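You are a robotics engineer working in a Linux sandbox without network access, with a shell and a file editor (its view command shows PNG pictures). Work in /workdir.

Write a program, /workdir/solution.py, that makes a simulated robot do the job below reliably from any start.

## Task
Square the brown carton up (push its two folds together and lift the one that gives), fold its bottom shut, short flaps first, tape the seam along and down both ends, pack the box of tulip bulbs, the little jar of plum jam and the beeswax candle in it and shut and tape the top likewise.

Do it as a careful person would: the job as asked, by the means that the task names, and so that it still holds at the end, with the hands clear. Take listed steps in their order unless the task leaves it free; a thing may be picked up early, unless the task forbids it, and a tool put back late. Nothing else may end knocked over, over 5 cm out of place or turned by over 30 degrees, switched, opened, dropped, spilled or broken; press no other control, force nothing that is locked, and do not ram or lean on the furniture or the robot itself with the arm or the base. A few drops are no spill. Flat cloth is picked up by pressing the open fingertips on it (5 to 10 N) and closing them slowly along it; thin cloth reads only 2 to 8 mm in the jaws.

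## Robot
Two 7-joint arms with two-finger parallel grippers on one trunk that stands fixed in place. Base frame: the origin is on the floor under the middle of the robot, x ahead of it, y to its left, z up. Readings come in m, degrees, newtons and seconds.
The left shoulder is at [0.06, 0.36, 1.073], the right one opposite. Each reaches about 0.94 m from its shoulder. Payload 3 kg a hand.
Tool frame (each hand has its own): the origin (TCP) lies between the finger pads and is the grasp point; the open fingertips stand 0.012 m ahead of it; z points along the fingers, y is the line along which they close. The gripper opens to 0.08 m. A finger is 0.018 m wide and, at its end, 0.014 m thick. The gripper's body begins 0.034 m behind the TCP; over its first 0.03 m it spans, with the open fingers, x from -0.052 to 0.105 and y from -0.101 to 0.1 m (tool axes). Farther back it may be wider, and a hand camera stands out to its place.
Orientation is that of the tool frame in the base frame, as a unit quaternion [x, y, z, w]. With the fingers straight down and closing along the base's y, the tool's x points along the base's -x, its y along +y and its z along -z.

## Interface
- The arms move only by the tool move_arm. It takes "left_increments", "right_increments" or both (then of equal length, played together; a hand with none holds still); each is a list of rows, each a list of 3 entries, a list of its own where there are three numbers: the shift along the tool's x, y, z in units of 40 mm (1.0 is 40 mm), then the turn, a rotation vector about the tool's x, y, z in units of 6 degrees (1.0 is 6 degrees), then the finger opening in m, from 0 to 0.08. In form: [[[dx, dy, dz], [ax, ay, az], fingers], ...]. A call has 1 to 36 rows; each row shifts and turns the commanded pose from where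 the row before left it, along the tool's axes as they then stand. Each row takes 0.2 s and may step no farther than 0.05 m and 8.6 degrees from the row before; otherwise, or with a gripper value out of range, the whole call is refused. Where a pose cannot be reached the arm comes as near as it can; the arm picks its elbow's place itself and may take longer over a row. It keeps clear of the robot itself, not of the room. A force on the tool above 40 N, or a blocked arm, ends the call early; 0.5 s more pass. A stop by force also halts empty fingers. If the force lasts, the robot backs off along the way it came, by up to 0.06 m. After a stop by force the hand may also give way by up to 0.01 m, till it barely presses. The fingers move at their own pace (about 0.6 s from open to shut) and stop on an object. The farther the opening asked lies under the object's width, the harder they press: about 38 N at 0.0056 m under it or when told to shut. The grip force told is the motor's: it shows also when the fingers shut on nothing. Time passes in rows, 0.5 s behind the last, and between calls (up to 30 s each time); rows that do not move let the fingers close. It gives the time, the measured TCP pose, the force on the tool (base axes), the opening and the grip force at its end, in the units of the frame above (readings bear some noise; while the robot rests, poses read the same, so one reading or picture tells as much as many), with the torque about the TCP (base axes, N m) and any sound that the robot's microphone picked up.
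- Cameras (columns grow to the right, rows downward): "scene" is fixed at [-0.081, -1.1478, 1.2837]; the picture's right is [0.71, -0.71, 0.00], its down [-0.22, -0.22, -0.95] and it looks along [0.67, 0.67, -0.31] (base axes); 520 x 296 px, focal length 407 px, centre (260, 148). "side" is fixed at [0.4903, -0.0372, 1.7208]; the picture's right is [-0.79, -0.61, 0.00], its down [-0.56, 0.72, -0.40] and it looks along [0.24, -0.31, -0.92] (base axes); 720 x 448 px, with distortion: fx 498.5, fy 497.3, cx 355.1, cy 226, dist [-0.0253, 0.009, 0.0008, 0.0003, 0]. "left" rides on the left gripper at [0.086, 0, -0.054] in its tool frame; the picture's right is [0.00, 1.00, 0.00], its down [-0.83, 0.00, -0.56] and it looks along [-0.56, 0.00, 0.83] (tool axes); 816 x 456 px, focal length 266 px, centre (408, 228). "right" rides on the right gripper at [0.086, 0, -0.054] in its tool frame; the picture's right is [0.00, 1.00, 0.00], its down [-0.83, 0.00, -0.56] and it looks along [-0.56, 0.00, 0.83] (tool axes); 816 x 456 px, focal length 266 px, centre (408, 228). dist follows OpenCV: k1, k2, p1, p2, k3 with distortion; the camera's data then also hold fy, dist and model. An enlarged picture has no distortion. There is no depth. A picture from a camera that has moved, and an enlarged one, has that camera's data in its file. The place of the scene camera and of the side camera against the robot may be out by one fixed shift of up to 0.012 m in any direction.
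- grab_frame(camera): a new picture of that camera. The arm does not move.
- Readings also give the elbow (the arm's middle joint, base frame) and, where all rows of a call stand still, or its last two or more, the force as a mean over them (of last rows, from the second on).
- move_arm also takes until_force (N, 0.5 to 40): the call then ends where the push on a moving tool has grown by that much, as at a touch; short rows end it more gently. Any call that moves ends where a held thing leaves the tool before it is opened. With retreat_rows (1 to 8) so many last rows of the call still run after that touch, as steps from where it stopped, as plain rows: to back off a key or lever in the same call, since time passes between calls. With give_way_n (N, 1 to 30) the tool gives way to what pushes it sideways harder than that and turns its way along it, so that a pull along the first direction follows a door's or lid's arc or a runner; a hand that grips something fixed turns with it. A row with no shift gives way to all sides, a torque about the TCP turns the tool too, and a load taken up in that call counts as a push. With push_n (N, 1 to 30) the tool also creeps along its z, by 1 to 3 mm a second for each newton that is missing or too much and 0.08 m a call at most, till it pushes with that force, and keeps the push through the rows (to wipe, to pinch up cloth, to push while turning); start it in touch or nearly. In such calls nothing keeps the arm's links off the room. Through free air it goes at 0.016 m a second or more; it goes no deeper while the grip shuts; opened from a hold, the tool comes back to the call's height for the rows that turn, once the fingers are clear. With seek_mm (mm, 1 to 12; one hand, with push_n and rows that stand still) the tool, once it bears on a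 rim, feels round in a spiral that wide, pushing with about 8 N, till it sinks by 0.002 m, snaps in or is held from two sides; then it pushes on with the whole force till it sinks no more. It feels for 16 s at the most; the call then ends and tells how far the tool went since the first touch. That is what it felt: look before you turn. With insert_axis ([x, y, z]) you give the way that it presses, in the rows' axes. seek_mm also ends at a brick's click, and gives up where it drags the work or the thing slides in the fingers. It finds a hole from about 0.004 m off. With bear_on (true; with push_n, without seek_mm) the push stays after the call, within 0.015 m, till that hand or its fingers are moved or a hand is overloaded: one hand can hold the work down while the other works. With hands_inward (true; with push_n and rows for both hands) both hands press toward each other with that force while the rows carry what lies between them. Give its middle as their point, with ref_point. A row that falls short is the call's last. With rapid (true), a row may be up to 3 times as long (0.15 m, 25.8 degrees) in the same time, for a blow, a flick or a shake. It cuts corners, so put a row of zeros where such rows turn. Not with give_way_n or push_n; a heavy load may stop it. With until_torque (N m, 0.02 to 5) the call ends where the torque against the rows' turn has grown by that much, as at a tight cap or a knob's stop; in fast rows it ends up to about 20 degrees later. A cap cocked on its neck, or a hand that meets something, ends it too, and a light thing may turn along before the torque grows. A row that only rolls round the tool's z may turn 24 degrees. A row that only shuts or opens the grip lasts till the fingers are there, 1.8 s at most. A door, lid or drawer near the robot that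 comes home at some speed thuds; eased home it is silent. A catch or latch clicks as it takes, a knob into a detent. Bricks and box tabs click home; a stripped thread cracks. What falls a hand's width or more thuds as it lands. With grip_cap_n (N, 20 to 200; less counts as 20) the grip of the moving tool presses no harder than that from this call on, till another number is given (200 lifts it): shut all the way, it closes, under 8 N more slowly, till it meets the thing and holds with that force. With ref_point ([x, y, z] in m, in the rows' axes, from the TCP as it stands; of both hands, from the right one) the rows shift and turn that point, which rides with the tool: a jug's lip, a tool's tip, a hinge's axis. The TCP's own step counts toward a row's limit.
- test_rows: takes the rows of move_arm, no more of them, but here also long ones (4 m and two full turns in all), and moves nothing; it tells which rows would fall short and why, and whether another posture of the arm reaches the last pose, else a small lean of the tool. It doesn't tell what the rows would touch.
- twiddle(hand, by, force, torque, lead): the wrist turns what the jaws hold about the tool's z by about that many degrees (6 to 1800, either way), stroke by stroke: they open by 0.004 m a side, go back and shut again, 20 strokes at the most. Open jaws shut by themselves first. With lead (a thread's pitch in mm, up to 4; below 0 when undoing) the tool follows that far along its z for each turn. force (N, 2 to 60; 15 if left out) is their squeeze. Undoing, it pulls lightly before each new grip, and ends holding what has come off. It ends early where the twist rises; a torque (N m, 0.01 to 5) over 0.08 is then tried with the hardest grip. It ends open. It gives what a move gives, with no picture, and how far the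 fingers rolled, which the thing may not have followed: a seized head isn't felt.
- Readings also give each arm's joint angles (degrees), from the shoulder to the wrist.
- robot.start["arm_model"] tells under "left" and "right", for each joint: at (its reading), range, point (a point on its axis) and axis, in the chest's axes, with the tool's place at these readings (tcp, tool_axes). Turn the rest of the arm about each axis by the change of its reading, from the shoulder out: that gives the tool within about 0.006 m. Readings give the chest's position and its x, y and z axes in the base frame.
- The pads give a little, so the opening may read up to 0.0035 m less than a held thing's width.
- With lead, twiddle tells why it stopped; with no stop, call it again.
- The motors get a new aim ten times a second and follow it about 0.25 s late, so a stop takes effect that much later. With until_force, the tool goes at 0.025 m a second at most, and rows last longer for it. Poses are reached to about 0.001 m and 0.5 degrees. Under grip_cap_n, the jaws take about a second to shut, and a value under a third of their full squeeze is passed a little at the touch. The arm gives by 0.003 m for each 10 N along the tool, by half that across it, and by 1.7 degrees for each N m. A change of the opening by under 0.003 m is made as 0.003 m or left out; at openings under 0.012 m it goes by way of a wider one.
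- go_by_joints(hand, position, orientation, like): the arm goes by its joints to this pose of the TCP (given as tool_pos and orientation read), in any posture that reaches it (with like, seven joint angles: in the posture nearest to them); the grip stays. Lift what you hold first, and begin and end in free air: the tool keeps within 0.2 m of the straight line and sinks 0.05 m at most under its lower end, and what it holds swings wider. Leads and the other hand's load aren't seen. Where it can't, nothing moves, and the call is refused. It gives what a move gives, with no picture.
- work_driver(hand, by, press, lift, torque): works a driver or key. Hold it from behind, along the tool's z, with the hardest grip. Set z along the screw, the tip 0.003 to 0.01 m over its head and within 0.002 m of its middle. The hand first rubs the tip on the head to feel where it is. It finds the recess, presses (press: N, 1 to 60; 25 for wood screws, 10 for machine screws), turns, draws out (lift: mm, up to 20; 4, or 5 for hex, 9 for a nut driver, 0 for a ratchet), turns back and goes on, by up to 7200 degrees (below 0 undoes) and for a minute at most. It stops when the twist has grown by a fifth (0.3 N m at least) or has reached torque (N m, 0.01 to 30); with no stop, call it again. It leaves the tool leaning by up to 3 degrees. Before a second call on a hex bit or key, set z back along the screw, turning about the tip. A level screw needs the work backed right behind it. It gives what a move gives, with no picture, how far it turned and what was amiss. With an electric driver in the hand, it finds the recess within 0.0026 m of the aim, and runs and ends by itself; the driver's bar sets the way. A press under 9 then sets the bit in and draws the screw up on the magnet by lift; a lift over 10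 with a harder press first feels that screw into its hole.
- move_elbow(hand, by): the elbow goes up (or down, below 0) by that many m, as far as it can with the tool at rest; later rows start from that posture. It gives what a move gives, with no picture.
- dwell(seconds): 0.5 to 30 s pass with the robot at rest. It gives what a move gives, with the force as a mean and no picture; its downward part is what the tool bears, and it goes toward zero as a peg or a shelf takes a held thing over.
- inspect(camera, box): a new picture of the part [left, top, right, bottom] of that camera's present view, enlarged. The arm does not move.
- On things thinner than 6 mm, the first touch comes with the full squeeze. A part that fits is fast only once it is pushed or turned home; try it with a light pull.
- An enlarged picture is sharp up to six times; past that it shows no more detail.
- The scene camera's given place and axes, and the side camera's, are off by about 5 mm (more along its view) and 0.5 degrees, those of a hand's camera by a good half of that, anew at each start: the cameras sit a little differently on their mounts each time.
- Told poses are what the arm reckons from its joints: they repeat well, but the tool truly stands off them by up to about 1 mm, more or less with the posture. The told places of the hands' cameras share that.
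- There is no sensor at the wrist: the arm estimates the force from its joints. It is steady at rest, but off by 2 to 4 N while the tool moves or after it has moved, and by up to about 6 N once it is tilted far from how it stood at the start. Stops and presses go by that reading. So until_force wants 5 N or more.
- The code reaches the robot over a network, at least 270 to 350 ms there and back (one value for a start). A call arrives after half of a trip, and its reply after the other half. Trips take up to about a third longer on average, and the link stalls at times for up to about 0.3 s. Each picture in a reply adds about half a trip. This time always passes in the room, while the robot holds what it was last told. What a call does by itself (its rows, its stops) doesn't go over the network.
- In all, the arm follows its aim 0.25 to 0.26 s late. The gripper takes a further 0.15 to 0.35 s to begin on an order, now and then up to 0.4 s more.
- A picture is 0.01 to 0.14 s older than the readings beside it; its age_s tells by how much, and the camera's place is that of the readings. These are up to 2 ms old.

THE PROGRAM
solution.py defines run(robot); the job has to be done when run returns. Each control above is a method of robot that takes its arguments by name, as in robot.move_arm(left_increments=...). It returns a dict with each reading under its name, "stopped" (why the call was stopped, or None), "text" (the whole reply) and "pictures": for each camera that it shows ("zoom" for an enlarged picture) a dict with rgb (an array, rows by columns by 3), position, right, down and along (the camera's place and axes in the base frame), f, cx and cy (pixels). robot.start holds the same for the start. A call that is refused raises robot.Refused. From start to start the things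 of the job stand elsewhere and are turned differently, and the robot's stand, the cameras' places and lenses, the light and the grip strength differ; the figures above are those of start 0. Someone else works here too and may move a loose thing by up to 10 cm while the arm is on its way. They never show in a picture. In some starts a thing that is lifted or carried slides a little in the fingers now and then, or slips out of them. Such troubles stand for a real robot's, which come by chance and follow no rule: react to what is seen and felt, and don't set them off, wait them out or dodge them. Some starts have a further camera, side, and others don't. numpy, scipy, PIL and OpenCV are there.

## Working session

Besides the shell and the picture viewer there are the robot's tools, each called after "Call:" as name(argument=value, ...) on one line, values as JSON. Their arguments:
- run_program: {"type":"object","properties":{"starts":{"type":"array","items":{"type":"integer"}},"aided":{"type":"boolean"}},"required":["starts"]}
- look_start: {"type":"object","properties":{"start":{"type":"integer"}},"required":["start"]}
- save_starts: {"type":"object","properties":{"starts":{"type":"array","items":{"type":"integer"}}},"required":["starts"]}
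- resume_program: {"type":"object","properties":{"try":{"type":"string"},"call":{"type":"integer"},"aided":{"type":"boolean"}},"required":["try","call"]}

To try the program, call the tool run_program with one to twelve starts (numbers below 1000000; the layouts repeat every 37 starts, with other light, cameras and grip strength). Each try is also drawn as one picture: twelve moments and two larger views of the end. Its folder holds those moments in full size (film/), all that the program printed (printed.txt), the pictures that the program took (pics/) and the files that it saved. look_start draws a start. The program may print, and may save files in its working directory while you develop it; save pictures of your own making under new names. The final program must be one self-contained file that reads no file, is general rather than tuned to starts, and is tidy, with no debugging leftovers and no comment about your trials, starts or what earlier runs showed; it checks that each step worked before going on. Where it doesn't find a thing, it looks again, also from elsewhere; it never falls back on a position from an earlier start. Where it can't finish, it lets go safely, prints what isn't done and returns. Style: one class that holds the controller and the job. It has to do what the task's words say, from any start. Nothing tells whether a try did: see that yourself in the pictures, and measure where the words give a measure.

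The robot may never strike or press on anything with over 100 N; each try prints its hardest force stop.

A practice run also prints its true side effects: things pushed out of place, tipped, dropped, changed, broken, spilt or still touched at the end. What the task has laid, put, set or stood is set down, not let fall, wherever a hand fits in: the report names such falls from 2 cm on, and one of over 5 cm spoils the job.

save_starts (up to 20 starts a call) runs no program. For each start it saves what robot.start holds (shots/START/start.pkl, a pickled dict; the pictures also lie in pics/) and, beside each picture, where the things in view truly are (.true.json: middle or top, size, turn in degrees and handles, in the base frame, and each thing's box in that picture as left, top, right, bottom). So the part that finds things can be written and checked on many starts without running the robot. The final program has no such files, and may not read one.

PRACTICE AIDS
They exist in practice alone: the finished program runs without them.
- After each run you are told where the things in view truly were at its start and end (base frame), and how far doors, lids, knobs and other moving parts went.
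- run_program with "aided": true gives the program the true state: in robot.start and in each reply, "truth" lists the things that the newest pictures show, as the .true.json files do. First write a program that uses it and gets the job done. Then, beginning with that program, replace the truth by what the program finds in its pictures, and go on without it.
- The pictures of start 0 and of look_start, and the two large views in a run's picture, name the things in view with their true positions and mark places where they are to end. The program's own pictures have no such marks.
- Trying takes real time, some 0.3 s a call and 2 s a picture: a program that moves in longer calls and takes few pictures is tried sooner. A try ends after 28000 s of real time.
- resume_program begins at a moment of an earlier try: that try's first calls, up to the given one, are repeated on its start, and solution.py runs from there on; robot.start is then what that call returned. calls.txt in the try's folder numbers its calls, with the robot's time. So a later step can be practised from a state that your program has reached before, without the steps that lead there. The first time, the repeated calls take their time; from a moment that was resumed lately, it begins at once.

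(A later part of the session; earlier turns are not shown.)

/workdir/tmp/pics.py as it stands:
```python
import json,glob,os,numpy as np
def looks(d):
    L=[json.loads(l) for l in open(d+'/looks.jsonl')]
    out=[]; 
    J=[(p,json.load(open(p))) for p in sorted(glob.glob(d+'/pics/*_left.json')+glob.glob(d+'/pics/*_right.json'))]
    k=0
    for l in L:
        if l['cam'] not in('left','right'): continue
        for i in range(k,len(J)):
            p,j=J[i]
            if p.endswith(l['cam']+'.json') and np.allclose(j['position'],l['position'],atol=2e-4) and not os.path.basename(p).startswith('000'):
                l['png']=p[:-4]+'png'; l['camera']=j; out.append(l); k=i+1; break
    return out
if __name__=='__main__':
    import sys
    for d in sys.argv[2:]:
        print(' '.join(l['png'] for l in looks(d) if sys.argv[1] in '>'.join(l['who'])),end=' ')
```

```bash
cd /workdir; for d in runs/080*; do echo == $d; grep -n "BAD\|mount\|SEE tape" $d/log.txt | cut -c1-170 | head -30; done
```

```text
== runs/080_start12
7:SEE mount left [-0.9  2.1 -6.6]
9:SEE mount right [-1.4 -0.3 -2. ]
12:SEE tape gun (703 -664) 358.1 tip0 e0.50 t0.54 ERR(1.3 -0.3) 1.1 tilt0 cpu1.7
236:SEE tape gun (702 -665) -2.5 tip0 e0.56 t0.78 ERR(0.3 -0.6) 0.5 tilt0 cpu0.7
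240:SEE tape gun (702 -664) 357.4 tip0 e0.45 t0.75 ERR(-0.4 0.1) 0.4 tilt0 cpu0.9
251:SEE carton True best0 q0.42 L3469 (630 -135) -17.2 w88 [81 47 -336 53] ERR(0.0 0.2) 0.1 w-0.5 [-7 1 -425 0] BAD cpu0.2
332:SEE tape gun (702 -664) 357.4 tip0 e0.56 t0.79 ERR(0.5 -0.1) 0.4 tilt0 cpu0.7
348:SEE tape [0.65 0.81 0.68 0.81] 
574:SEE tape gun (702 -665) -2.6 tip0 e0.56 t0.78 ERR(0.5 -0.9) 0.4 tilt0 cpu0.7
578:SEE tape gun (701 -664) 357.5 tip0 e0.46 t0.76 ERR(-1.0 -0.1) 0.5 tilt0 cpu0.9
668:SEE tape gun (703 -664) 357.5 tip0 e0.56 t0.79 ERR(0.3 -1.0) -0.5 tilt0 cpu0.7
684:SEE tape [0.64 0.78 0.66 0.8 ] 
== runs/080_start13
6:SEE mount left [ 2.6 -0.6 -0.8]
8:SEE mount right [-4.3  1.3  4.6]
11:SEE tape gun (709 -692) 357.6 tip0 e0.46 t0.54 ERR(1.5 1.5) 0.6 tilt0 cpu1.6
130:SEE tape gun (708 -693) -2.8 tip0 e0.46 t0.55 ERR(1.3 1.1) 0.2 tilt0 cpu1.7
157:SEE carton True best1 q0.36 L2389 (679 -163) -89.6 w38 [] ERR(4.0 2.2) 0.4 w-0.3 [] BAD cpu0.3
170:SEE tape gun (709 -693) 357.5 tip0 e0.47 t0.55 ERR(1.6 1.2) 0.5 tilt0 cpu1.7
316:SEE tape gun (709 -693) -3.2 tip0 e0.56 t0.76 ERR(1.6 0.6) -0.2 tilt0 cpu0.7
320:SEE tape gun (707 -693) 356.6 tip0 e0.40 t0.75 ERR(-0.2 1.0) -0.4 tilt0 cpu0.9
414:SEE tape gun (708 -694) 356.9 tip0 e0.56 t0.77 ERR(-0.8 0.9) -0.1 tilt0 cpu0.7
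430:SEE tape [0.73 0.78 0.75 0.81] 
654:SEE tape gun (709 -694) 356.9 tip0 e0.56 t0.77 ERR(-0.0 0.7) -0.1 tilt0 cpu0.6
658:SEE tape gun (707 -694) -3.2 tip0 e0.37 t0.75 ERR(-1.7 1.2) -0.2 tilt0 cpu0.9
756:SEE tape gun (709 -694) 356.4 tip0 e0.57 t0.79 ERR(0.2 1.2) 0.4 tilt0 cpu0.7
772:SEE tape [0.71 0.78 0.71 0.84] 
== runs/080_start5
7:SEE mount left [-0.2 -1.3  3.5]
9:SEE mount right [-4.8 -4.   4.7]
12:SEE tape gun (714 -731) 1.7 tip0 e0.53 t0.65 ERR(1.9 -0.9) -0.3 tilt0 cpu1.5
236:SEE tape gun (715 -731) 1.6 tip0 e0.54 t0.79 ERR(3.3 -1.2) -0.4 tilt0 cpu0.7
240:SEE tape gun (717 -731) 1.4 tip0 e0.44 t0.69 ERR(4.7 -1.1) -0.6 tilt0 cpu0.8
343:SEE tape gun (719 -731) 1.6 tip0 e0.53 t0.79 ERR(2.9 -1.1) -0.4 tilt0 cpu0.7
350:SEE carton True best0 q0.41 L4691 (624 -138) -16.8 w88 [81 71 84 72] ERR(0.4 -0.3) -0.2 w0.6 [-9 -19 -6 -18] BAD cpu0.8
356:SEE tape gun (718 -731) 1.5 tip0 e0.51 t0.60 ERR(2.4 -1.4) -0.5 tilt0 cpu1.8
376:SEE tape [0.75 0.78 0.77 0.79] 
467:SEE tape gun (718 -731) 1.5 tip0 e0.51 t0.60 ERR(2.1 -0.8) -0.5 tilt0 cpu1.6
== runs/080_start8
7:SEE mount left [-0.1 -0.6  2.9]
9:SEE mount right [ 0.3  0.8 -4.6]
12:SEE tape gun (731 -675) 360.2 tip0 e0.39 t0.54 ERR(-0.1 0.0) 0.2 tilt0 cpu1.5
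74:SEE carton True best0 q0.38 L2663 (679 -195) -94.7 w2 [] ERR(-50.6 77.8) 0.1 w0.3 [] BAD cpu0.1
237:SEE tape gun (731 -675) 359.8 tip0 e0.56 t0.78 ERR(-0.0 -0.1) -0.2 tilt0 cpu0.6
241:SEE tape gun (730 -675) 359.7 tip0 e0.42 t0.76 ERR(-1.3 0.0) -0.3 tilt0 cpu0.7
252:SEE carton True best0 q0.43 L3518 (628 -137) -17.4 w88 [88 47 25 54] ERR(1.5 -1.1) 0.4 w0.1 [-1 0 -64 1] BAD cpu0.2
336:SEE tape gun (731 -675) 359.2 tip0 e0.56 t0.77 ERR(-1.0 -1.0) 0.2 tilt0 cpu0.7
352:SEE tape [0.71 0.83 0.75 0.85] 
578:SEE tape gun (732 -675) 359.2 tip0 e0.57 t0.78 ERR(0.0 -1.3) 0.2 tilt0 cpu0.6
582:SEE tape gun (731 -675) 359.4 tip0 e0.39 t0.76 ERR(-1.4 -0.7) 0.4 tilt0 cpu0.8
605:SEE tape gun (739 -685) 6.4 tip0 e0.44 t0.54 ERR(0.5 0.1) 0.4 tilt0 cpu1.4
611:SEE tape gun (738 -686) 6.1 tip0 e0.57 t0.77 ERR(-0.1 -0.7) 0.1 tilt0 cpu0.6
615:SEE tape gun (735 -686) 6.1 tip0 e0.38 t0.73 ERR(-2.8 -1.1) 0.1 tilt0 cpu0.8
649:SEE tape gun NONE BAD cpu1.6
668:SEE tape gun NONE BAD cpu1.7
```

```bash
cd /workdir && ./fl 080_start5 5 3 260; ./fl 080_start13 4 2 260
```

```text
== runs/080_start5 === stage 10 pack the box of tulip bulbs call 242 real 715 G:G20
#176 t428 press_roller>roll |R p(372 -54 995) F(-5 5 -4) g23.4 HELD(-30 15 8)t90 G20 T(0.40 -0.64 0.66)
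#177 t430 press_roller>roll |R p(373 -55 995) F(-4 4 -5) g23.4 HELD(-30 14 9)t90 G20 T(0.20 -0.64 0.78)
#178 t432 press_roller>roll |R p(376 -55 995) F(-6 4 -4) g23.8 HELD(-30 14 8)t90 G20 T(0.21 -0.57 0.73)
#179 t434 press_roller>roll |R p(378 -56 995) F(-6 4 -5) g24.1 TXT heard: rip HELD(-30 13 8)t90 G20 T(0.22 -0.71 0.71)
#180 t436 press_roller>roll |R p(379 -57 995) F(-5 4 -6) g24.5 HELD(-30 12 8)t90 G20 T(0.13 -0.55 0.81)
FAILED (see printed) [-0.9, 43.1, 40.5, 89.8, 6.4, 47.6, -81.9] [39.7, -16.0, -2.7, 168.4, 158.8, 59.2, -67.2]
#181 t-1 attempt>let_go
#182 t438 let_go>let_go |R p(379 -56 1115) F(-2 2 -6) g24.5 TXT heard: snap HELD(-29 13 9)t90 G19 T(-0.04 -0.49 0.48)
#183 t441 let_go>leave_carton |L p(706 116 1068) F(1 -1 -1) g79.6 HELD(-29 13 9)t90 G20 T(-0.22 -0.53 0.50)
#184 t444 let_go>leave_carton |R p(640 -142 1245) F(-0 2 -6) g22.0 HELD(-29 17 8)t89 G20 T(-0.26 0.14 0.54)
#185 t445 let_go>leave_carton
#186 t448 leave_carton>by_joints GOBY [  9.  -5.   0. 117.  82.  58.  70.] [10.3, -5.0, -1.5, 116.9, 82.5, 58.0, 69.4]
--
#242 t-1 view_carton>find_carton
SEE carton True best0 q0.61 L5849 (635 -131) -16.7 w93 [-61 -59 -54 -61] ERR(0.1 -0.5) -0.3 w-0.0 [-2 0 3 -0] cpu0.6
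=== stage 10 pack the box of tulip bulbs call 242 real 715
#243 t596 travel>swing |L p(709 118 1010) F(2 -0 -0) g79.6
#244 t599 travel>swing |R p(801 -550 951) F(-1 -1 1) g79.9 TXT right hand out of reach, row 10 (row 10: the arm is stretched; short by 0.008 m and 1.0 degrees)
FAILED (see printed) [14.3, 28.3, 4.7, 88.3, 8.4, 63.1, -91.7] [-4.6, 71.3, -21.7, 23.1, 3.0, 96.8, -61.2]
== runs/080_start13 === end 438 G:G23
SEE carton True best0 q0.37 L2546 (675 -190) -90.2 w32 [] ERR(0.2 1.8) 0.1 w-0.0 [] cpu0.3
#62 t138 square_up>bend_square |R p(674 -346 855) F(0 -1 1) g24.1
#63 t141 square_up>bend_square |R p(675 -316 847) F(0 -6 3) g25.2
#64 t145 square_up>bend_square |R p(676 -260 907) F(0 -4 3) g25.2 STOP row 17 (right hand): the force on the tool passed its limit at 40 N (the readin
FAILED (see printed) [2.9, 52.9, 27.9, 94.7, 14.6, 26.4, -83.9] [-5.1, 29.0, 3.3, 108.2, 57.7, 61.6, -39.7]
--
SEE carton True best1 q0.36 L2389 (679 -163) -89.6 w38 [] ERR(4.0 2.2) 0.4 w-0.3 [] BAD cpu0.3
#82 t191 square_up>bend_square |R p(679 -312 868) F(2 -1 1) g23.8
#83 t194 square_up>bend_square |R p(680 -287 858) F(1 -8 4) g25.2
#84 t197 square_up>bend_square |R p(681 -241 903) F(-0 -4 5) g26.2 STOP row 12 (right hand): the force on the tool passed its limit at 40 N (the readin
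FAILED (see printed) [0.0, 51.2, 28.6, 98.1, 15.0, 25.6, -85.8] [-5.8, 30.8, 5.8, 106.7, 58.4, 61.1, -39.2]
```

```bash
cd /workdir && sed -n '/#14[5-9] \|#15[0-9] /,/#181 /p' runs/080_start5/log.txt | grep -v '^SEE' | sed 's/h([-0-9 ]*)//' | cut -c1-210 | head -60
```

```text
#145 t344 start_tape>roll |R p(866 -214 1084) F(0 1 -3) g22.0 HELD(-30 19 8)t90 G20 T(-0.38 -0.06 0.13) >> (599 -207 889) y-17.0 t90 w87 b[90 90 90 90]
#146 t346 start_tape>press_roller |R p(866 -213 1002) F(0 2 -4) g22.0 HELD(-30 18 8)t90 G20 T(-0.31 0.11 0.12) >> (599 -207 889) y-17.0 t90 w87 b[90 90 90 90]
   err right [0.4 0.3 0.1] 0.29 deg [-5.5, 61.1, 5.6, 51.8, 74.4, 79.2, 108.1]
#147 t349 press_roller>roll |R p(866 -213 1003) F(0 2 -4) g22.0 HELD(-30 18 8)t90 G20 T(-0.32 0.12 0.13) >> (599 -207 889) y-17.0 t90 w87 b[90 90 90 90]
   err right [0.3 0.4 0.2] 0.29 deg [-5.5, 61.1, 5.6, 51.8, 74.4, 79.2, 108.1]
#148 t351 press_roller>roll |R p(862 -211 1002) F(0 2 -4) g22.0 HELD(-29 18 8)t90 G20 T(0.19 0.37 0.09) >> (599 -207 889) y-17.0 t90 w87 b[90 90 90 90]
   err right [ 0.4  0.4 -0.3] 0.29 deg [-5.6, 59.4, 5.7, 54.7, 74.6, 78.8, 107.0]
#149 t353 press_roller>roll |R p(858 -211 1003) F(2 0 -5) g22.0 HELD(-30 18 8)t90 G20 T(-0.31 0.59 -0.01) >> (599 -207 889) y-17.0 t90 w87 b[90 90 90 90]
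   err right [ 0.2 -0.1  0.2] 0.58 deg [-5.7, 58.1, 5.8, 56.9, 74.8, 78.3, 105.8]
#150 t355 press_roller>roll |R p(856 -211 1002) F(3 -0 -5) g22.0 HELD(-30 18 8)t90 G20 T(-0.27 0.34 -0.26) >> (598 -206 889) y-17.0 t90 w87 b[90 90 90 90]
   err right [ 1.  -0.8 -0.3] 0.99 deg [-5.7, 57.4, 5.9, 58.0, 74.9, 78.0, 105.1]
#151 t357 press_roller>roll |R p(855 -210 1003) F(4 -0 -5) g22.3 HELD(-30 19 8)t90 G20 T(-0.28 0.37 -0.50) >> (598 -206 889) y-17.0 t90 w87 b[90 90 90 90]
   err right [ 1.2 -1.   0.3] 1.04 deg [-5.7, 56.8, 5.9, 59.0, 75.0, 77.8, 104.6]
#152 t359 press_roller>roll |R p(854 -210 1004) F(5 -0 -4) g22.3 HELD(-30 18 8)t90 G20 T(-0.37 0.33 -0.55) >> (598 -206 889) y-17.0 t90 w87 b[90 90 90 90]
   err right [ 1.3 -1.1  1.2] 1.37 deg [-5.8, 56.2, 6.0, 59.8, 75.1, 77.6, 104.1]
#153 t361 press_roller>roll |R p(853 -210 1002) F(5 -0 -4) g22.3 HELD(-30 19 8)t90 G20 T(-0.38 0.27 -0.59) >> (598 -206 889) y-17.0 t90 w87 b[90 90 90 90]
   err right [ 1.2 -1.4 -0. ] 1.47 deg [-5.8, 55.9, 6.0, 60.4, 75.2, 77.4, 103.7]
#154 t366 start_tape>roll |R p(847 -206 1071) F(1 1 -6) g22.0 TXT heard: rip, rip HELD(-31 18 8)t90 G20 T(0.12 0.27 0.00) >> (599 -207 889) y-17.0 t90 w87 b[90 90 90 90]
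#155 t370 start_tape>press_roller |R p(731 -170 1131) F(-1 2 -5) g22.0 TXT heard: rip HELD(-30 17 9)t90 G20 T(-0.30 -0.02 0.36) >> (599 -206 889) y-17.0 t90 w87 b[90 90 90 90]
   err right [-0.8  0.7 -0.2] 0.39 deg [-1.4, 15.8, 6.4, 105.1, 84.8, 60.1, 58.9]
#156 t372 press_roller>roll |R p(733 -170 1132) F(-1 2 -6) g22.0 HELD(-30 17 9)t90 G20 T(-0.46 -0.05 0.44) >> (599 -206 889) y-17.0 t90 w87 b[90 90 90 90]
   err right [ 0.5 -0.   0.6] 0.37 deg [-1.3, 15.7, 6.4, 105.0, 85.0, 59.5, 58.8]
#157 t374 press_roller>roll |R p(732 -170 1127) F(-1 1 -5) g22.0 HELD(-30 17 9)t90 G20 T(-0.24 0.09 0.29) >> (599 -206 889) y-17.0 t90 w87 b[90 90 90 90]
   err right [0.2 0.7 0.5] 0.37 deg [-1.3, 16.0, 6.4, 105.3, 85.3, 59.4, 58.2]
#158 t376 press_roller>roll |R p(732 -171 1126) F(1 1 2) g22.0 HELD(-30 17 9)t90 G20 T(0.06 0.17 0.35) >> (599 -207 889) y-17.0 t90 w87 b[90 90 90 90]
   err right [-0.2 -0.1  2.9] 0.57 deg [-1.4, 16.0, 6.5, 105.5, 85.7, 59.6, 57.7]
#159 t379 start_tape>roll |R p(703 -161 1123) F(1 1 4) g22.0 TXT heard: rip HELD(-30 17 9)t90 G19 T(-0.06 0.01 0.41) >> (599 -206 889) y-17.0 t90 w87 b[90 90 90 90]
   err right [ 0.1 -0.2  2.5] 0.63 deg [-1.2, 12.3, 7.0, 110.8, 86.3, 60.3, 61.4]
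#160 t381 tape>lay_tape |L p(540 -109 1016) F(2 -0 -1) g38.5 HELD(-30 17 10)t90 G20 T(-0.15 0.10 0.37) >> (599 -206 889) y-17.0 t90 w87 b[90 90 90 90]
#161 t382 tape>lay_tape |L p(587 34 1017) F(0 -1 0) g38.5 HELD(-30 17 9)t90 G20 T(-0.19 0.12 0.40) >> (599 -206 889) y-17.0 t90 w87 b[90 90 90 90]
#162 t386 travel>swing |L p(666 -8 1016) F(3 -1 -1) g79.6 HELD(-30 17 9)t90 G20 T(-0.26 0.06 0.52) >> (599 -206 889) y-17.0 t90 w87 b[90 90 90 90]
   err left [ 0.8 -0.3  0.3] 0.37 deg [-9.2, 37.0, 42.9, 89.7, 9.2, 56.6, -86.5]
#163 t388 tape>lay_tape |L p(644 -74 964) F(2 1 -1) g79.6 HELD(-30 17 10)t90 G20 T(-0.28 -0.00 0.57) >> (599 -206 889) y-17.0 t90 w87 b[90 90 90 90]
#164 t390 tape>lay_tape |L p(644 -74 954) F(-0 1 12) g79.6 HELD(-30 17 10)t90 G20 T(-0.26 -0.02 0.56) >> (599 -206 889) y-17.0 t90 w87 b[90 90 90 90]
   err left [0.2 0.1 5.6] 0.42 deg [-1.0, 43.1, 40.6, 89.9, 6.3, 47.8, -82.1]
#165 t397 end_tape>roll |R p(480 -90 1116) F(-0 3 -1) g22.0 TXT heard: rip, rip, rip, rip, rip HELD(-29 17 9)t90 G20 T(-0.39 -0.02 0.08) >> (599 -206 889) y-17.0 t90 w87 b[90 90 90 90]
   err right [ 0.6 -0.2  1.2] 0.55 deg [8.2, -23.8, 16.4, 151.1, 116.1, 45.6, 19.5]
#166 t-1 steepest>in_reach
#167 t406 end_tape>roll |R p(395 -62 1064) F(1 2 -5) g22.0 HELD(-29 17 9)t90 G20 T(-0.02 -0.26 0.44) >> (599 -206 889) y-17.0 t90 w87 b[90 90 90 90]
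#168 t412 end_tape>roll |R p(356 -49 1005) F(-1 4 -5) g22.0 HELD(-29 18 9)t90 G20 T(-0.06 -0.39 0.59) >> (599 -207 889) y-17.0 t90 w87 b[90 90 90 90]
#169 t413 end_tape>press_roller |R p(356 -50 995) F(-2 4 -5) g22.0 HELD(-29 18 9)t90 G20 T(-0.08 -0.56 0.53) >> (599 -207 889) y-17.0 t90 w87 b[90 90 90 90]
   err right [0. 0. 0.] 0.39 deg [42.2, -18.4, -0.7, 170.6, 164.1, 58.6, -69.1]
#170 t415 press_roller>roll |R p(356 -50 995) F(-2 4 -5) g22.0 HELD(-29 18 9)t90 G20 T(-0.08 -0.56 0.53) >> (599 -207 889) y-17.0 t90 w87 b[90 90 90 90]
   err right [0.  0.1 0. ] 0.39 deg [42.2, -18.4, -0.7, 170.6, 164.0, 58.6, -69.1]
#171 t417 press_roller>roll |R p(361 -51 995) F(-2 4 -4) g22.0 HELD(-28 17 9)t90 G20 T(0.16 -0.61 0.35) >> (599 -207 889) y-17.0 t90 w87 b[90 90 90 90]
   err right [ 0.7  0.4 -0.1] 0.39 deg [41.7, -17.9, -1.1, 170.1, 163.0, 58.7, -68.8]
#172 t419 press_roller>roll |R p(363 -52 995) F(-4 4 -4) g22.0 HELD(-29 17 9)t90 G20 T(0.07 -0.58 0.66) >> (599 -207 889) y-17.0 t90 w87 b[90 90 90 90]
   err right [-0.7  0.9 -0.3] 0.71 deg [41.5, -17.6, -1.4, 169.8, 162.5, 58.7, -68.3]
#173 t422 press_roller>roll |R p(366 -52 995) F(-3 5 -5) g22.0 TXT heard: rip HELD(-28 17 8)t90 G20 T(0.11 -0.49 0.62) >> (600 -207 889) y-16.0 t90 w87 b[90 90 90 90]
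   err right [-0.7  0.9 -0.5] 0.80 deg [41.2, -17.4, -1.6, 169.6, 161.9, 58.7, -67.9]
#174 t424 press_roller>roll |R p(368 -53 995) F(-4 5 -4) g22.3 HELD(-29 16 9)t90 G20 T(0.20 -0.56 0.57) >> (600 -207 889) y-16.0 t90 w87 b[90 90 90 90]
   err right [-0.9  1.1  0. ] 0.89 deg [41.0, -17.2, -1.8, 169.3, 161.4, 58.7, -67.6]
#175 t426 press_roller>roll |R p(370 -54 995) F(-5 5 -5) g23.0 HELD(-30 15 8)t90 G20 T(0.19 -0.56 0.79) >> (600 -207 889) y-16.0 t90 w87 b[90 90 90 90]
   err right [-1.1  1.2 -0.4] 0.96 deg [40.7, -17.0, -1.9, 169.1, 161.0, 58.7, -67.5]
#176 t428 press_roller>roll |R p(372 -54 995) F(-5 5 -4) g23.4 HELD(-30 15 8)t90 G20 T(0.40 -0.64 0.66) >> (601 -207 889) y-16.0 t90 w87 b[90 90 90 90]
   err right [-1.2  1.1 -0.4] 0.44 deg [40.5, -16.6, -2.1, 169.1, 160.6, 59.4, -67.9]
#177 t430 press_roller>roll |R p(373 -55 995) F(-4 4 -5) g23.4 HELD(-30 14 9)t90 G20 T(0.20 -0.64 0.78) >> (601 -207 889) y-16.0 t90 w87 b[90 90 90 90]
   err right [-1.5  0.8 -0.6] 0.55 deg [40.3, -16.5, -2.2, 168.9, 160.0, 59.0, -67.6]
#178 t432 press_roller>roll |R p(376 -55 995) F(-6 4 -4) g23.8 HELD(-30 14 8)t90 G20 T(0.21 -0.57 0.73) >> (601 -207 889) y-16.0 t90 w87 b[90 90 90 90]
   err right [-1.4  1.6 -0.7] 0.55 deg [40.1, -16.2, -2.4, 168.6, 159.6, 59.1, -67.5]
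```

```bash
cd /workdir && sed -n '/stage 10/,$p' runs/080_start5/log.txt | cut -c1-260; grep -n "stage 1 " -A48 runs/080_start5/log.txt | grep "stand_down\|SEE" | cut -c1-200
```

```text
=== stage 10 pack the box of tulip bulbs call 242 real 715
#243 t596 travel>swing |L p(709 118 1010) F(2 -0 -0) g79.6 >> (618 -200 820) y163.0 t90 w87 t[-59 -57 -60 -59]
   err left [-0.9  0.5  0.5] 0.50 deg [14.3, 28.2, 4.7, 88.4, 8.5, 63.1, -91.8]
#244 t599 travel>swing |R p(801 -550 951) F(-1 -1 1) g79.9 TXT right hand out of reach, approached as far as the arm can: row 10 (row 10: the arm is stretched; short by 0.008 m and 1.0 degrees) >> (618 -200 820) y163.0 t90 w87 t[-59 -57 ? -59]
   err right [ 6.9 37.1 24.2] 3.84 deg [-4.6, 71.3, -21.7, 23.1, 3.0, 96.8, -61.2]
FAILED (see printed) [14.3, 28.3, 4.7, 88.3, 8.4, 63.1, -91.7] [-4.6, 71.3, -21.7, 23.1, 3.0, 96.8, -61.2]
#245 t-1 attempt>let_go
#246 t602 let_go>let_go |L p(710 120 1027) F(1 -1 -1) g79.6 |R p(800 -547 958) F(-1 -1 0) g79.9 TXT right hand out of reach, approached as far as the arm can: row 2 (row 2: the arm is stretched; short by 0.01 m and 0.0 degrees) >> (618 -200 820) y163.0 t90 w87
#247 t603 let_go>rise |L p(710 120 1037) F(2 -2 0) g79.6 |R p(798 -547 969) F(0 -2 1) g79.9 TXT right hand out of reach, approached as far as the arm can: row 1 (row 1: the arm is stretched; short by 0.026 m and 0.0 degrees) >> (618 -200 820) y163.0 t90 w87 t[
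FAILED (see printed) [14.1, 27.1, 4.7, 86.1, 8.2, 66.6, -91.4] [-2.8, 64.3, -20.1, 33.6, 0.6, 93.5, -61.0]
#248 t-1 attempt>let_go
#249 t605 let_go>let_go |L p(710 123 1055) F(2 -1 -1) g79.6 |R p(798 -545 978) F(-1 -1 -0) g79.9 TXT right hand out of reach, approached as far as the arm can: row 2 (row 2: the arm is stretched; short by 0.009 m and 0.0 degrees) >> (618 -200 820) y163.0 t90 w
#250 t606 let_go>rise |L p(711 123 1057) F(1 -0 -1) g79.6 |R p(796 -545 988) F(-0 -1 1) g79.9 TXT right hand out of reach, approached as far as the arm can: row 1 (row 1: the arm is stretched; short by 0.019 m and 0.0 degrees) >> (618 -200 820) y163.0 t90 w87 
#251 t610 travel>swing |L p(672 -8 1026) F(1 0 0) g79.6 |R p(597 -256 1038) F(1 -2 -0) g79.9 >> (618 -200 820) y163.0 t90 w87 t[-59 -57 -60 -59]
   err left [ -0.3  -1.7 -12.2] 0.14 deg [29.0, 32.5, 2.7, 78.8, -1.5, 68.8, -75.0]
   err right [-0.2 -0.1  0.5] 0.16 deg [17.5, 1.9, -6.6, 121.2, 0.2, 56.8, -62.6]
#252 t-1 view_carton>find_carton
#253 t-1 view_carton>find_carton
SEE carton True best0 q0.59 L6073 (635 -132) -16.6 w93 [-59 -59 -55 -60] ERR(-0.1 -0.8) -0.1 w-0.2 [0 -0 2 0] cpu0.7
#254 t614 survey>rise |L p(672 -7 1070) F(1 0 -1) g79.6 |R p(598 -256 1069) F(-0 -1 -1) g79.9 >> (618 -200 820) y163.0 t90 w87 t[-59 -57 -60 -59]
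#255 t618 travel>swing |L p(550 -30 1100) F(2 0 1) g79.6 |R p(550 -519 1100) F(-0 1 -1) g79.9 >> (618 -200 820) y163.0 t90 w87 t[-59 -57 -60 -59]
   err left [-0.5  0.5 -0.3] 0.36 deg [43.9, 12.4, -5.9, 98.3, 1.2, 69.1, 37.8]
   err right [ 0.1  0.6 -0.1] 0.47 deg [1.4, -7.0, -18.8, 121.9, -2.1, 64.9, -16.3]
#256 t-1 attempt>survey
#257 t-1 attempt>survey
SEE tape gun (718 -731) 1.5 tip0 e0.51 t0.60 ERR(2.1 -0.8) -0.5 tilt0 cpu1.6
SEE box of tulip bulbs (790 -590) 44.8 tip0 e0.59 t0.34 ERR(0.4 -0.6) -0.2 tilt0 cpu0.7
SEE beeswax candle (601 -589) 0.0 tip0 e0.61 t0.44 ERR(2.0 -0.5) 0.0 tilt0 cpu0.5
SEE jar of plum jam (687 -590) 0.0 tip0 e0.43 t0.38 ERR(1.5 -2.5) 0.0 tilt0 cpu0.9
#258 t625 travel>swing |L p(451 300 1100) F(2 -1 1) g79.6 >> (618 -200 820) y163.0 t90 w? t[? ? -60 -59]
   err left [0.8 0.4 0.4] 0.38 deg [30.1, -29.7, -19.2, 142.1, -10.0, 66.9, 17.1]
#259 t629 travel>swing |L p(710 118 1010) F(0 -1 -0) g79.6 >> (618 -200 820) y163.0 t90 w87 t[-59 -57 -60 -59]
   err left [1.2 0.2 0.3] 0.33 deg [31.7, 29.6, -17.0, 87.3, 19.9, 65.4, -98.2]
#260 t632 travel>swing |R p(791 -587 939) F(-1 -2 0) g79.9 TXT right hand out of reach, approached as far as the arm can: row 9 (row 9: the arm is stretched; short by 0.013 m and 2.0 degrees) >> (618 -200 820) y163.0 t90 w87 t[-59 -57 ? -59]
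   err right [-2.8 -0.6 12.2] 2.01 deg [-7.2, 68.5, -16.5, 29.6, -3.9, 93.3, -57.8]
#261 t-1 find_thing>fit_near
SEE box of tulip bulbs (791 -589) 44.9 tip0 e0.60 t0.33 ERR(1.2 -0.3) -0.1 tilt0 cpu0.6
#262 t636 pick>reach_for |R p(792 -586 848) F(-2 -1 1) g79.9 >> (618 -200 820) y163.0 t90 w87 t[-59 -57 ? -59]
   err right [-2.5  0.5  0.5] 0.57 deg [-6.5, 74.2, -18.2, 32.8, -0.6, 85.5, -58.1]
#263 t-1 still_there>fit_near
SEE box of tulip bulbs (790 -590) 224.5 tip0 e0.48 t0.48 ERR(0.5 -0.6) -0.5 tilt0 cpu1.1
#264 t638 pick>reach_for |R p(792 -586 848) F(-2 -2 1) g79.9 TXT right hand out of reach, approached as far as the arm can: row 1 (row 1: the arm is stretched; short by 0.005 m and 0.0 degrees) >> (618 -200 820) y163.0 t90 w87 t[-59 -57 ? -59]
FAILED (see printed) [31.7, 29.5, -17.0, 87.6, 19.9, 65.2, -98.2] [-6.5, 74.2, -18.2, 32.8, -0.6, 85.5, -58.1]
#265 t-1 attempt>let_go
#266 t640 let_go>let_go |L p(711 123 1035) F(-0 -1 -2) g79.6 |R p(794 -580 863) F(-0 -1 -1) g79.9 TXT right hand out of reach, approached as far as the arm can: row 3 (row 3: the arm is stretched; short by 0.009 m and 0.0 degrees) >> (618 -200 820) y163.0 t90 
#267 t642 let_go>rise |L p(711 122 1052) F(1 -2 -2) g79.6 |R p(791 -580 932) F(-2 -2 1) g79.9 TXT right hand out of reach, approached as far as the arm can: row 3 (row 3: the arm is stretched; short by 0.035 m and 0.0 degrees) >> (618 -200 820) y163.0 t90 w87 
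GAVE UP
FAILED (see printed) [31.2, 27.7, -17.3, 84.1, 18.8, 70.3, -97.1] [-6.1, 69.5, -19.7, 29.3, -0.1, 93.6, -59.8]
#268 t-1 let_go
#269 t644 let_go>let_go |L p(712 126 1069) F(1 -2 -1) g79.6 |R p(791 -577 939) F(-1 -1 2) g79.9 TXT right hand out of reach, approached as far as the arm can: row 2 (row 2: the arm is stretched; short by 0.009 m and 0.0 degrees) >> (618 -200 820) y163.0 t90 w8
#270 t645 let_go>rise |R p(789 -576 960) F(-1 -1 0) g79.9 TXT right hand out of reach, approached as far as the arm can: row 1 (row 1: the arm is stretched; short by 0.012 m and 0.0 degrees) >> (618 -200 820) y163.0 t90 w87 t[-59 -57 -60 -59]
23-SEE box of tulip bulbs (613 -105) -45.0 tip0 e0.55 t0.44 ERR(0.4 -0.5) 0.0 tilt0 cpu0.7
27-SEE box of tulip bulbs (613 -106) -44.3 tip0 e0.58 t0.48 ERR(0.1 -1.0) 0.7 tilt0 cpu1.2
33-#16 t37 stand_down>set_down |R p(791 -588 834) F(-0 -1 -1) g51.1 HELD(-0 1 14)t0 G19 T(0.01 -0.14 0.11) >> (691 -281 772) y-98.0 t0 w2 b[0 ? 0 0]
35-#17 t40 stand_down>set_down |R p(793 -589 805) F(0 -0 0) g51.1 STOP row 9 (right hand): the force on the tool changed by as much as was asked; the  HELD(-1 1 14)t0 G20 T(0.02 0.01 -0.10) >> (691 -2
37-#19 t43 stand_down>rise |R p(792 -589 950) F(-1 -0 -2) g65.2 >> (691 -281 772) y-98.0 t0 w2 b[0 ? 0 0]
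39-SEE box of tulip bulbs (791 -590) 224.9 tip0 e0.58 t0.24 ERR(0.5 -1.2) -0.1 tilt0 cpu0.6
43-SEE beeswax candle (753 -65) 0.0 tip0 e0.52 t0.77 ERR(0.3 0.3) -0.0 tilt0 cpu0.4
47-SEE beeswax candle (753 -65) 0.0 tip0 e0.54 t0.71 ERR(-0.0 0.4) -0.0 tilt0 cpu0.4
53-#29 t66 stand_down>set_down |R p(602 -590 846) F(-2 -0 -0) g47.2 HELD(0 1 18)t1 G20 T(-0.14 -0.06 0.04) >> (691 -281 772) y-98.0 t0 w2 b[0 ? 0 0]
55-#30 t69 stand_down>set_down |R p(602 -590 815) F(-1 -0 0) g47.2 STOP row 9 (right hand): the force on the tool changed by as much as was asked; the  HELD(1 1 18)t0 G20 T(-0.11 -0.15 -0.05) >> (691 
57-#32 t72 stand_down>rise |R p(601 -590 950) F(-1 -1 -2) g61.2 >> (691 -281 772) y-98.0 t0 w2 b[0 ? 0 0]
59-SEE beeswax candle (601 -590) 0.0 tip0 e0.52 t0.67 ERR(1.6 -0.8) 0.0 tilt0 cpu0.4
64-SEE carton True best0 q0.26 L3489 (683 -350) -98.3 w3 [] ERR(1.7 0.5) -0.5 w1.0 [] cpu0.1
```

```bash
cd /workdir && sed -n '/stage 15/,$p' runs/080_start8/log.txt | grep -v "   err" | sed 's/h([-0-9 ]*)//;s/ >> .*//' | cut -c1-250 | tail -62
```

```text
#335 t-1 attempt>let_go
#336 t828 let_go>let_go |L p(673 -5 1062) F(1 -1 -0) g80.0 |R p(700 -692 901) F(-0 1 -2) g40.0
#337 t830 let_go>rise |L p(673 -5 1069) F(0 1 -2) g80.0 |R p(700 -692 1070) F(1 0 0) g40.0
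#338 t833 travel>swing |L p(664 -2 1038) F(1 1 -0) g80.0 |R p(590 -251 1038) F(-1 1 1) g80.0
#339 t-1 view_carton>find_carton
#340 t-1 view_carton>find_carton
SEE carton True best0 q0.53 L3984 (627 -126) -16.2 w93 [89 35 89 45] ERR(0.1 0.2) 0.1 w0.1 [1 -1 0 1] cpu0.6
#341 t838 survey>rise |L p(664 -2 1069) F(0 3 -1) g80.0 |R p(592 -252 1069) F(1 1 0) g80.0
#342 t843 travel>swing |L p(550 -30 1101) F(0 1 -1) g80.0 |R p(550 -521 1099) F(1 1 0) g80.0
#343 t-1 attempt>survey
#344 t-1 attempt>survey
SEE tape gun (739 -685) 6.4 tip0 e0.44 t0.54 ERR(0.5 0.1) 0.4 tilt0 cpu1.4
#345 t848 travel>swing |L p(450 300 1100) F(2 0 -2) g80.0
#346 t851 travel>swing |R p(702 -706 960) F(-0 -0 0) g60.0
#347 t-1 find_thing>fit_near
SEE tape gun (738 -686) 6.1 tip0 e0.57 t0.77 ERR(-0.1 -0.7) 0.1 tilt0 cpu0.6
#348 t854 pick>reach_for |R p(702 -707 850) F(-1 0 0) g60.0
#349 t-1 still_there>fit_near
SEE tape gun (735 -686) 6.1 tip0 e0.38 t0.73 ERR(-2.8 -1.1) 0.1 tilt0 cpu0.8
#350 t858 pick>reach_for |R p(702 -706 800) F(-1 0 1) g60.0
#351 t860 pick>grip |R p(702 -706 800) F(-1 0 1) g27.0
#352 t862 lay_tape>pick |R p(716 -704 800) F(-0 -0 1) g27.0
#353 t864 pick>grip |R p(715 -704 800) F(0 -0 0) g22.1
#354 t866 lay_tape>pick |R p(716 -704 885) F(1 -1 -2) g22.1 HELD(-28 17 10)t0 G41 T(0.04 0.25 0.07)
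#355 t868 lay_tape>rise |R p(715 -703 1070) F(1 -0 -4) g22.1 HELD(-28 17 10)t0 G41 T(-0.02 0.11 -0.05)
#356 t871 travel>swing |L p(562 -108 1016) F(0 2 0) g80.0 HELD(-28 17 10)t0 G41 T(0.29 0.13 0.05)
#357 t-1 approach>find_carton
SEE carton True best0 q0.49 L3069 (629 -127) -16.5 w92 [90 36 80 45] ERR(1.6 -0.9) -0.2 w-0.2 [1 -1 -9 1] cpu0.2
#358 t874 lay_tape>hold_longs |L p(564 -108 952) F(1 2 0) g80.0 HELD(-28 17 9)t0 G41 T(0.40 0.11 0.03)
#359 t879 lay_tape>hold_longs |L p(565 -109 883) F(-0 2 12) g38.6 HELD(-28 17 10)t0 G42 T(0.43 0.15 0.06)
#360 t883 travel>swing |R p(798 -540 1067) F(-0 -0 1) g0.0 STOP row 11 (right hand): the held thing left the tool; the commanded pose is now th TXT heard: thud HELD(58 -53 276)t90 G32 T(-0.14 0.05 -0.23)
FAILED (see printed) [31.3, 33.6, 13.3, 103.1, -22.2, 34.9, 42.6] [-38.1, 37.9, 25.3, 73.7, 19.5, 63.2, 19.5]
#361 t-1 attempt>let_go
#362 t885 let_go>let_go |L p(559 -108 908) F(1 2 0) g38.9 |R p(790 -552 1088) F(0 -1 0) g40.0
#363 t886 let_go>rise |L p(559 -107 1067) F(0 2 -0) g38.7
#364 t891 travel>swing |L p(665 -2 1035) F(1 0 -0) g79.8 |R p(592 -252 1038) F(1 -0 2) g80.0
#365 t-1 view_carton>find_carton
#366 t-1 view_carton>find_carton
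SEE carton True best0 q0.53 L3956 (627 -127) -16.1 w93 [90 43 88 46] ERR(0.2 0.4) -0.2 w0.4 [1 1 -1 1] cpu0.6
#367 t895 survey>rise |L p(665 -2 1070) F(2 2 -1) g79.8 |R p(592 -252 1070) F(-0 0 1) g80.0
#368 t899 travel>swing |L p(550 -30 1100) F(2 0 -2) g79.8 |R p(550 -520 1100) F(-0 1 0) g80.0
#369 t-1 attempt>survey
#370 t-1 attempt>survey
SEE tape gun NONE BAD cpu1.6
#371 t905 travel>swing |L p(671 18 1106) F(2 1 -1) g79.8 |R p(678 -646 1118) F(0 2 1) g80.0 TXT left hand out of reach, approached as far as the arm can: row 6 (row 6: the arm is stretched; short by 0.007 m and 1.0 degrees)
FAILED (see printed) [23.0, 56.8, 13.8, 23.5, -2.6, 116.1, 32.4] [-34.7, 44.1, 22.0, 45.8, -15.8, 109.2, -19.2]
#372 t-1 attempt>let_go
#373 t908 let_go>let_go |L p(671 19 1108) F(2 2 -1) g79.8 |R p(680 -647 1126) F(-1 1 1) g80.0 TXT left hand out of reach, approached as far as the arm can: row 1 (row 1: the arm is stretched; short by 0.006 m and 0.0 degrees)
#374 t912 travel>swing |L p(664 -1 1039) F(1 -1 -2) g79.8 |R p(586 -250 1024) F(1 1 0) g80.0
#375 t-1 view_carton>find_carton
#376 t-1 view_carton>find_carton
SEE carton True best0 q0.53 L3966 (627 -127) -16.1 w93 [88 43 88 44] ERR(-0.2 -0.1) -0.1 w0.4 [-0 1 -0 -0] cpu0.7
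#377 t916 survey>rise |L p(664 -1 1069) F(0 0 -1) g79.8 |R p(586 -250 1070) F(0 0 1) g80.0
#378 t920 travel>swing |L p(550 -31 1100) F(0 2 -1) g79.8 |R p(550 -520 1100) F(0 2 1) g80.0
#379 t-1 attempt>survey
#380 t-1 attempt>survey
SEE tape gun NONE BAD cpu1.7
#381 t926 travel>swing |L p(672 18 1104) F(1 1 0) g79.8 |R p(676 -649 1119) F(0 2 1) g80.0 TXT left hand out of reach, approached as far as the arm can: row 6 (row 6: the arm is stretched; short by 0.007 m and 1.0 degrees)
GAVE UP
FAILED (see printed) [23.1, 56.0, 12.2, 25.2, -1.2, 115.2, 32.2] [-37.3, 44.9, 26.5, 45.2, -17.6, 109.9, -18.6]
#382 t-1 let_go
#383 t928 let_go>let_go |L p(671 18 1107) F(2 -0 -2) g79.8 |R p(679 -650 1128) F(0 2 1) g80.0 TXT left hand out of reach, approached as far as the arm can: row 1 (row 1: the arm is stretched; short by 0.007 m and 0.0 degrees)
```

```bash
cd /workdir && python3 - <<'EOF'
import sys; sys.path.insert(0,'tmp')
from pics import *
import cv2
L=looks('runs/080_start8')
e=[l for l in L if l['n']==370][0]; print(e['png'], e['truth'].get('teal tape gun'))
im=cv2.imread(e['png']); 
sc=sorted(glob.glob('runs/080_start8/pics/*_scene.png'))[-1]
s=cv2.resize(cv2.imread(sc),(816,464))
cv2.imwrite('tmp/m.png',np.vstack([im,s]))
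EOF
grep -n "#33[0-4] " runs/080_start8/log.txt | cut -c1-250
```

```text
runs/080_start8/pics/420_right.png {'name': 'teal tape gun', 'centre': [0.808, -0.402, 0.816], 'size': [0.307, 0.125, 0.058], 'yaw': -21.0, 'tilt': 90, 'foot_top_z': [0.736, 0.895], 'handles': [[0.723, -0.369, 0.788]]}
583:#330 t818 pick>reach_for |R p(693 -692 800) F(1 0 1) g60.0 >> (610 -196 820) y164.0 t90 w87 t[88 88 44 36]
584:#331 t820 pick>grip |R p(694 -692 800) F(1 1 1) g27.0 >> (610 -196 820) y164.0 t90 w87 t[88 88 44 36]
585:#332 t823 lay_tape>pick |R p(707 -692 801) F(-2 -1 2) g26.9 >> (610 -196 820) y164.0 t90 w87 t[88 88 44 36]
587:#333 t824 pick>grip |R p(707 -692 801) F(-1 -1 1) g22.1 >> (610 -196 820) y164.0 t90 w87 t[88 88 44 36]
588:#334 t826 lay_tape>pick |R p(708 -692 878) F(1 -0 1) g0.0 STOP row 5 (right hand): the held thing left the tool; the commanded pose is now the HELD(-6 8 84)h(81 -21 58)t0 G32 T(-0.04 0.02 0.19) >> (610 -196 820) y164.0 t90 w87 t[88 88 44 36]
```

View /workdir/tmp/m.png

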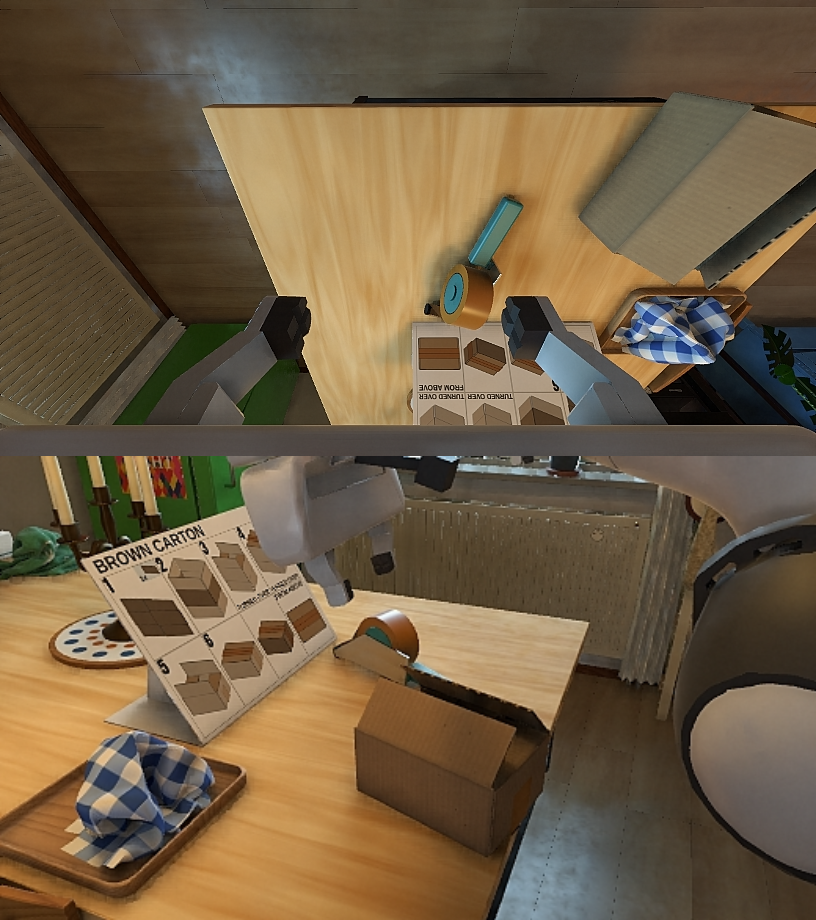

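```bash
cd /workdir && grep -l "left the tool" runs/*/log.txt | while read f; do echo == $f; grep -B2 "left the tool" $f | grep -v "   err" | grep -B1 "left the tool" | sed 's/h([-0-9 ]*)//;s/ >> .*//;s/(right hand): the held thing left the tool; the commanded pose is now th//;s/F([-0-9 ]*)//g;s/T([-0-9. ]*)//' | grep -v '^--' | cut -c1-150; done 2>/dev/null | tail -70
```

```text
#60 t125 square_up>bend_square |L p(673 74 1035)  g0.0
#61 t128 square_up>bend_square |R p(674 -142 893)  g24.3 STOP row 9 e
== runs/076_start0/log.txt
#58 t124 square_up>bend_square |R p(678 -263 910)  g25.6
#59 t128 square_up>bend_square |L p(684 28 786)  g0.0 |R p(680 -184 914)  g23.0 STOP row 13 
#354 t787 tape>roll |R p(579 -128 1195)  g22.1 HELD(-27 18 11)t90 G38 
#355 t793 travel>swing |R p(710 -741 1020)  g0.0 STOP row 27  TXT heard: thud HELD(-9 -15 229)t13 G30 
FAILED stopped in row 27 e measured one [-9.4, 39.5, 42.8, 91.7, 7.4, 52.7, -87.0] [-35.8, 31.6, 4.9, 85.8, 9.0, 47.9, -37.3]
== runs/076_start2/log.txt
#60 t132 square_up>bend_square |L p(674 74 1035)  g0.0
#61 t134 square_up>bend_square |R p(675 -141 895)  g24.0 STOP row 9 e
== runs/076_start26/log.txt
#71 t148 square_up>bend_square |L p(672 74 1035)  g0.0
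#72 t150 square_up>bend_square |R p(675 -143 891)  g23.5 STOP row 8 e
== runs/076_start3/log.txt
#60 t133 square_up>bend_square |L p(675 75 1035)  g0.0
#61 t135 square_up>bend_square |R p(677 -164 910)  g23.4 STOP row 3 e
#316 t700 tape>pick |R p(712 -684 885)  g22.1 HELD(-28 18 11)t1 G39 
#317 t702 tape>rise |R p(711 -684 999)  g0.0 STOP row 4 e TXT heard: thud HELD(41 -77 197)t0 G30 
FAILED stopped in row 4 e measured one [9.5, 36.0, 31.5, 76.7, -18.6, 72.6, -66.8] [-53.6, 31.5, 30.1, 94.7, -7.8, 42.6, -29.4]
== runs/076_start5/log.txt
#60 t127 square_up>bend_square |L p(672 74 1036)  g0.0
#61 t129 square_up>bend_square |R p(675 -146 896)  g22.7 STOP row 7 e
== runs/077_start4/log.txt
#64 t134 square_up>bend_square |L p(671 73 1035)  g0.0
#65 t136 square_up>bend_square |R p(676 -168 911)  g23.4 STOP row 3 e
== runs/077_start5/log.txt
#64 t132 square_up>bend_square |L p(676 74 1035)  g0.0
#65 t135 square_up>bend_square |R p(674 -143 895)  g24.5 STOP row 9 e
== runs/077_start6/log.txt
#64 t136 square_up>bend_square |L p(677 74 1035)  g0.0
#65 t139 square_up>bend_square |R p(678 -142 891)  g24.2 STOP row 8 e
== runs/077_start8/log.txt
#26 t59 pick>grip |R p(729 -48 815)  g47.4
#27 t61 make_room>pick |R p(729 -49 884)  g37.4 STOP row 5 e HELD(-10 0 87)t0 G0 
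== runs/077_start9/log.txt
#62 t132 square_up>bend_square |R p(680 -257 910)  g25.2
#63 t136 square_up>bend_square |L p(674 34 785)  g0.0 |R p(679 -179 914)  g23.4 STOP row 13 
== runs/078_start10/log.txt
#63 t128 square_up>bend_square |L p(675 75 1035)  g0.0
#64 t130 square_up>bend_square |R p(675 -144 892)  g24.7 STOP row 9 e
== runs/078_start11/log.txt
#63 t136 square_up>bend_square |L p(676 74 1036)  g0.0
#64 t138 square_up>bend_square |R p(677 -143 894)  g24.1 STOP row 8 e
== runs/078_start5/log.txt
#69 t138 square_up>bend_square |L p(674 74 1035)  g0.0
#70 t140 square_up>bend_square |R p(676 -144 894)  g24.1 STOP row 8 e
== runs/078_start8/log.txt
#61 t131 square_up>bend_square |R p(675 -319 847)  g24.8
#62 t136 square_up>bend_square |R p(677 -259 913)  g24.6 STOP row 16 
#63 t137 square_up>bend_square |R p(676 -256 911)  g25.0
#64 t142 square_up>bend_square |L p(677 39 786)  g0.0 |R p(676 -178 915)  g23.5 STOP row 13 
#362 t799 lay_tape>pick |R p(705 -692 884)  g22.1 HELD(-28 17 10)t0 G41 
#363 t800 lay_tape>rise |R p(704 -692 1008)  g0.0 STOP row 4 e HELD(31 -82 209)t0 G32 
== runs/080_start12/log.txt
#64 t148 square_up>bend_square |R p(677 -254 908)  g31.1
#65 t150 square_up>bend_square |L p(678 4 786)  g0.0 |R p(677 -236 916)  g22.7 STOP row 4 e
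== runs/080_start13/log.txt
#106 t254 square_up>bend_square |L p(677 115 1035)  g0.0
#107 t256 square_up>bend_square |R p(677 -114 908)  g22.7 STOP row 4 e
== runs/080_start5/log.txt
#66 t151 square_up>bend_square |L p(672 72 1036)  g0.0
#67 t153 square_up>bend_square |R p(674 -148 895)  g23.8 STOP row 7 e
== runs/080_start8/log.txt
#66 t159 square_up>bend_square |L p(678 77 1035)  g0.0
#67 t161 square_up>bend_square |R p(675 -163 910)  g23.8 STOP row 4 e
#333 t824 pick>grip |R p(707 -692 801)  g22.1
#334 t826 lay_tape>pick |R p(708 -692 878)  g0.0 STOP row 5 e HELD(-6 8 84)t0 G32 
#359 t879 lay_tape>hold_longs |L p(565 -109 883)  g38.6 HELD(-28 17 10)t0 G42 
#360 t883 travel>swing |R p(798 -540 1067)  g0.0 STOP row 11  TXT heard: thud HELD(58 -53 276)t90 G32 
```

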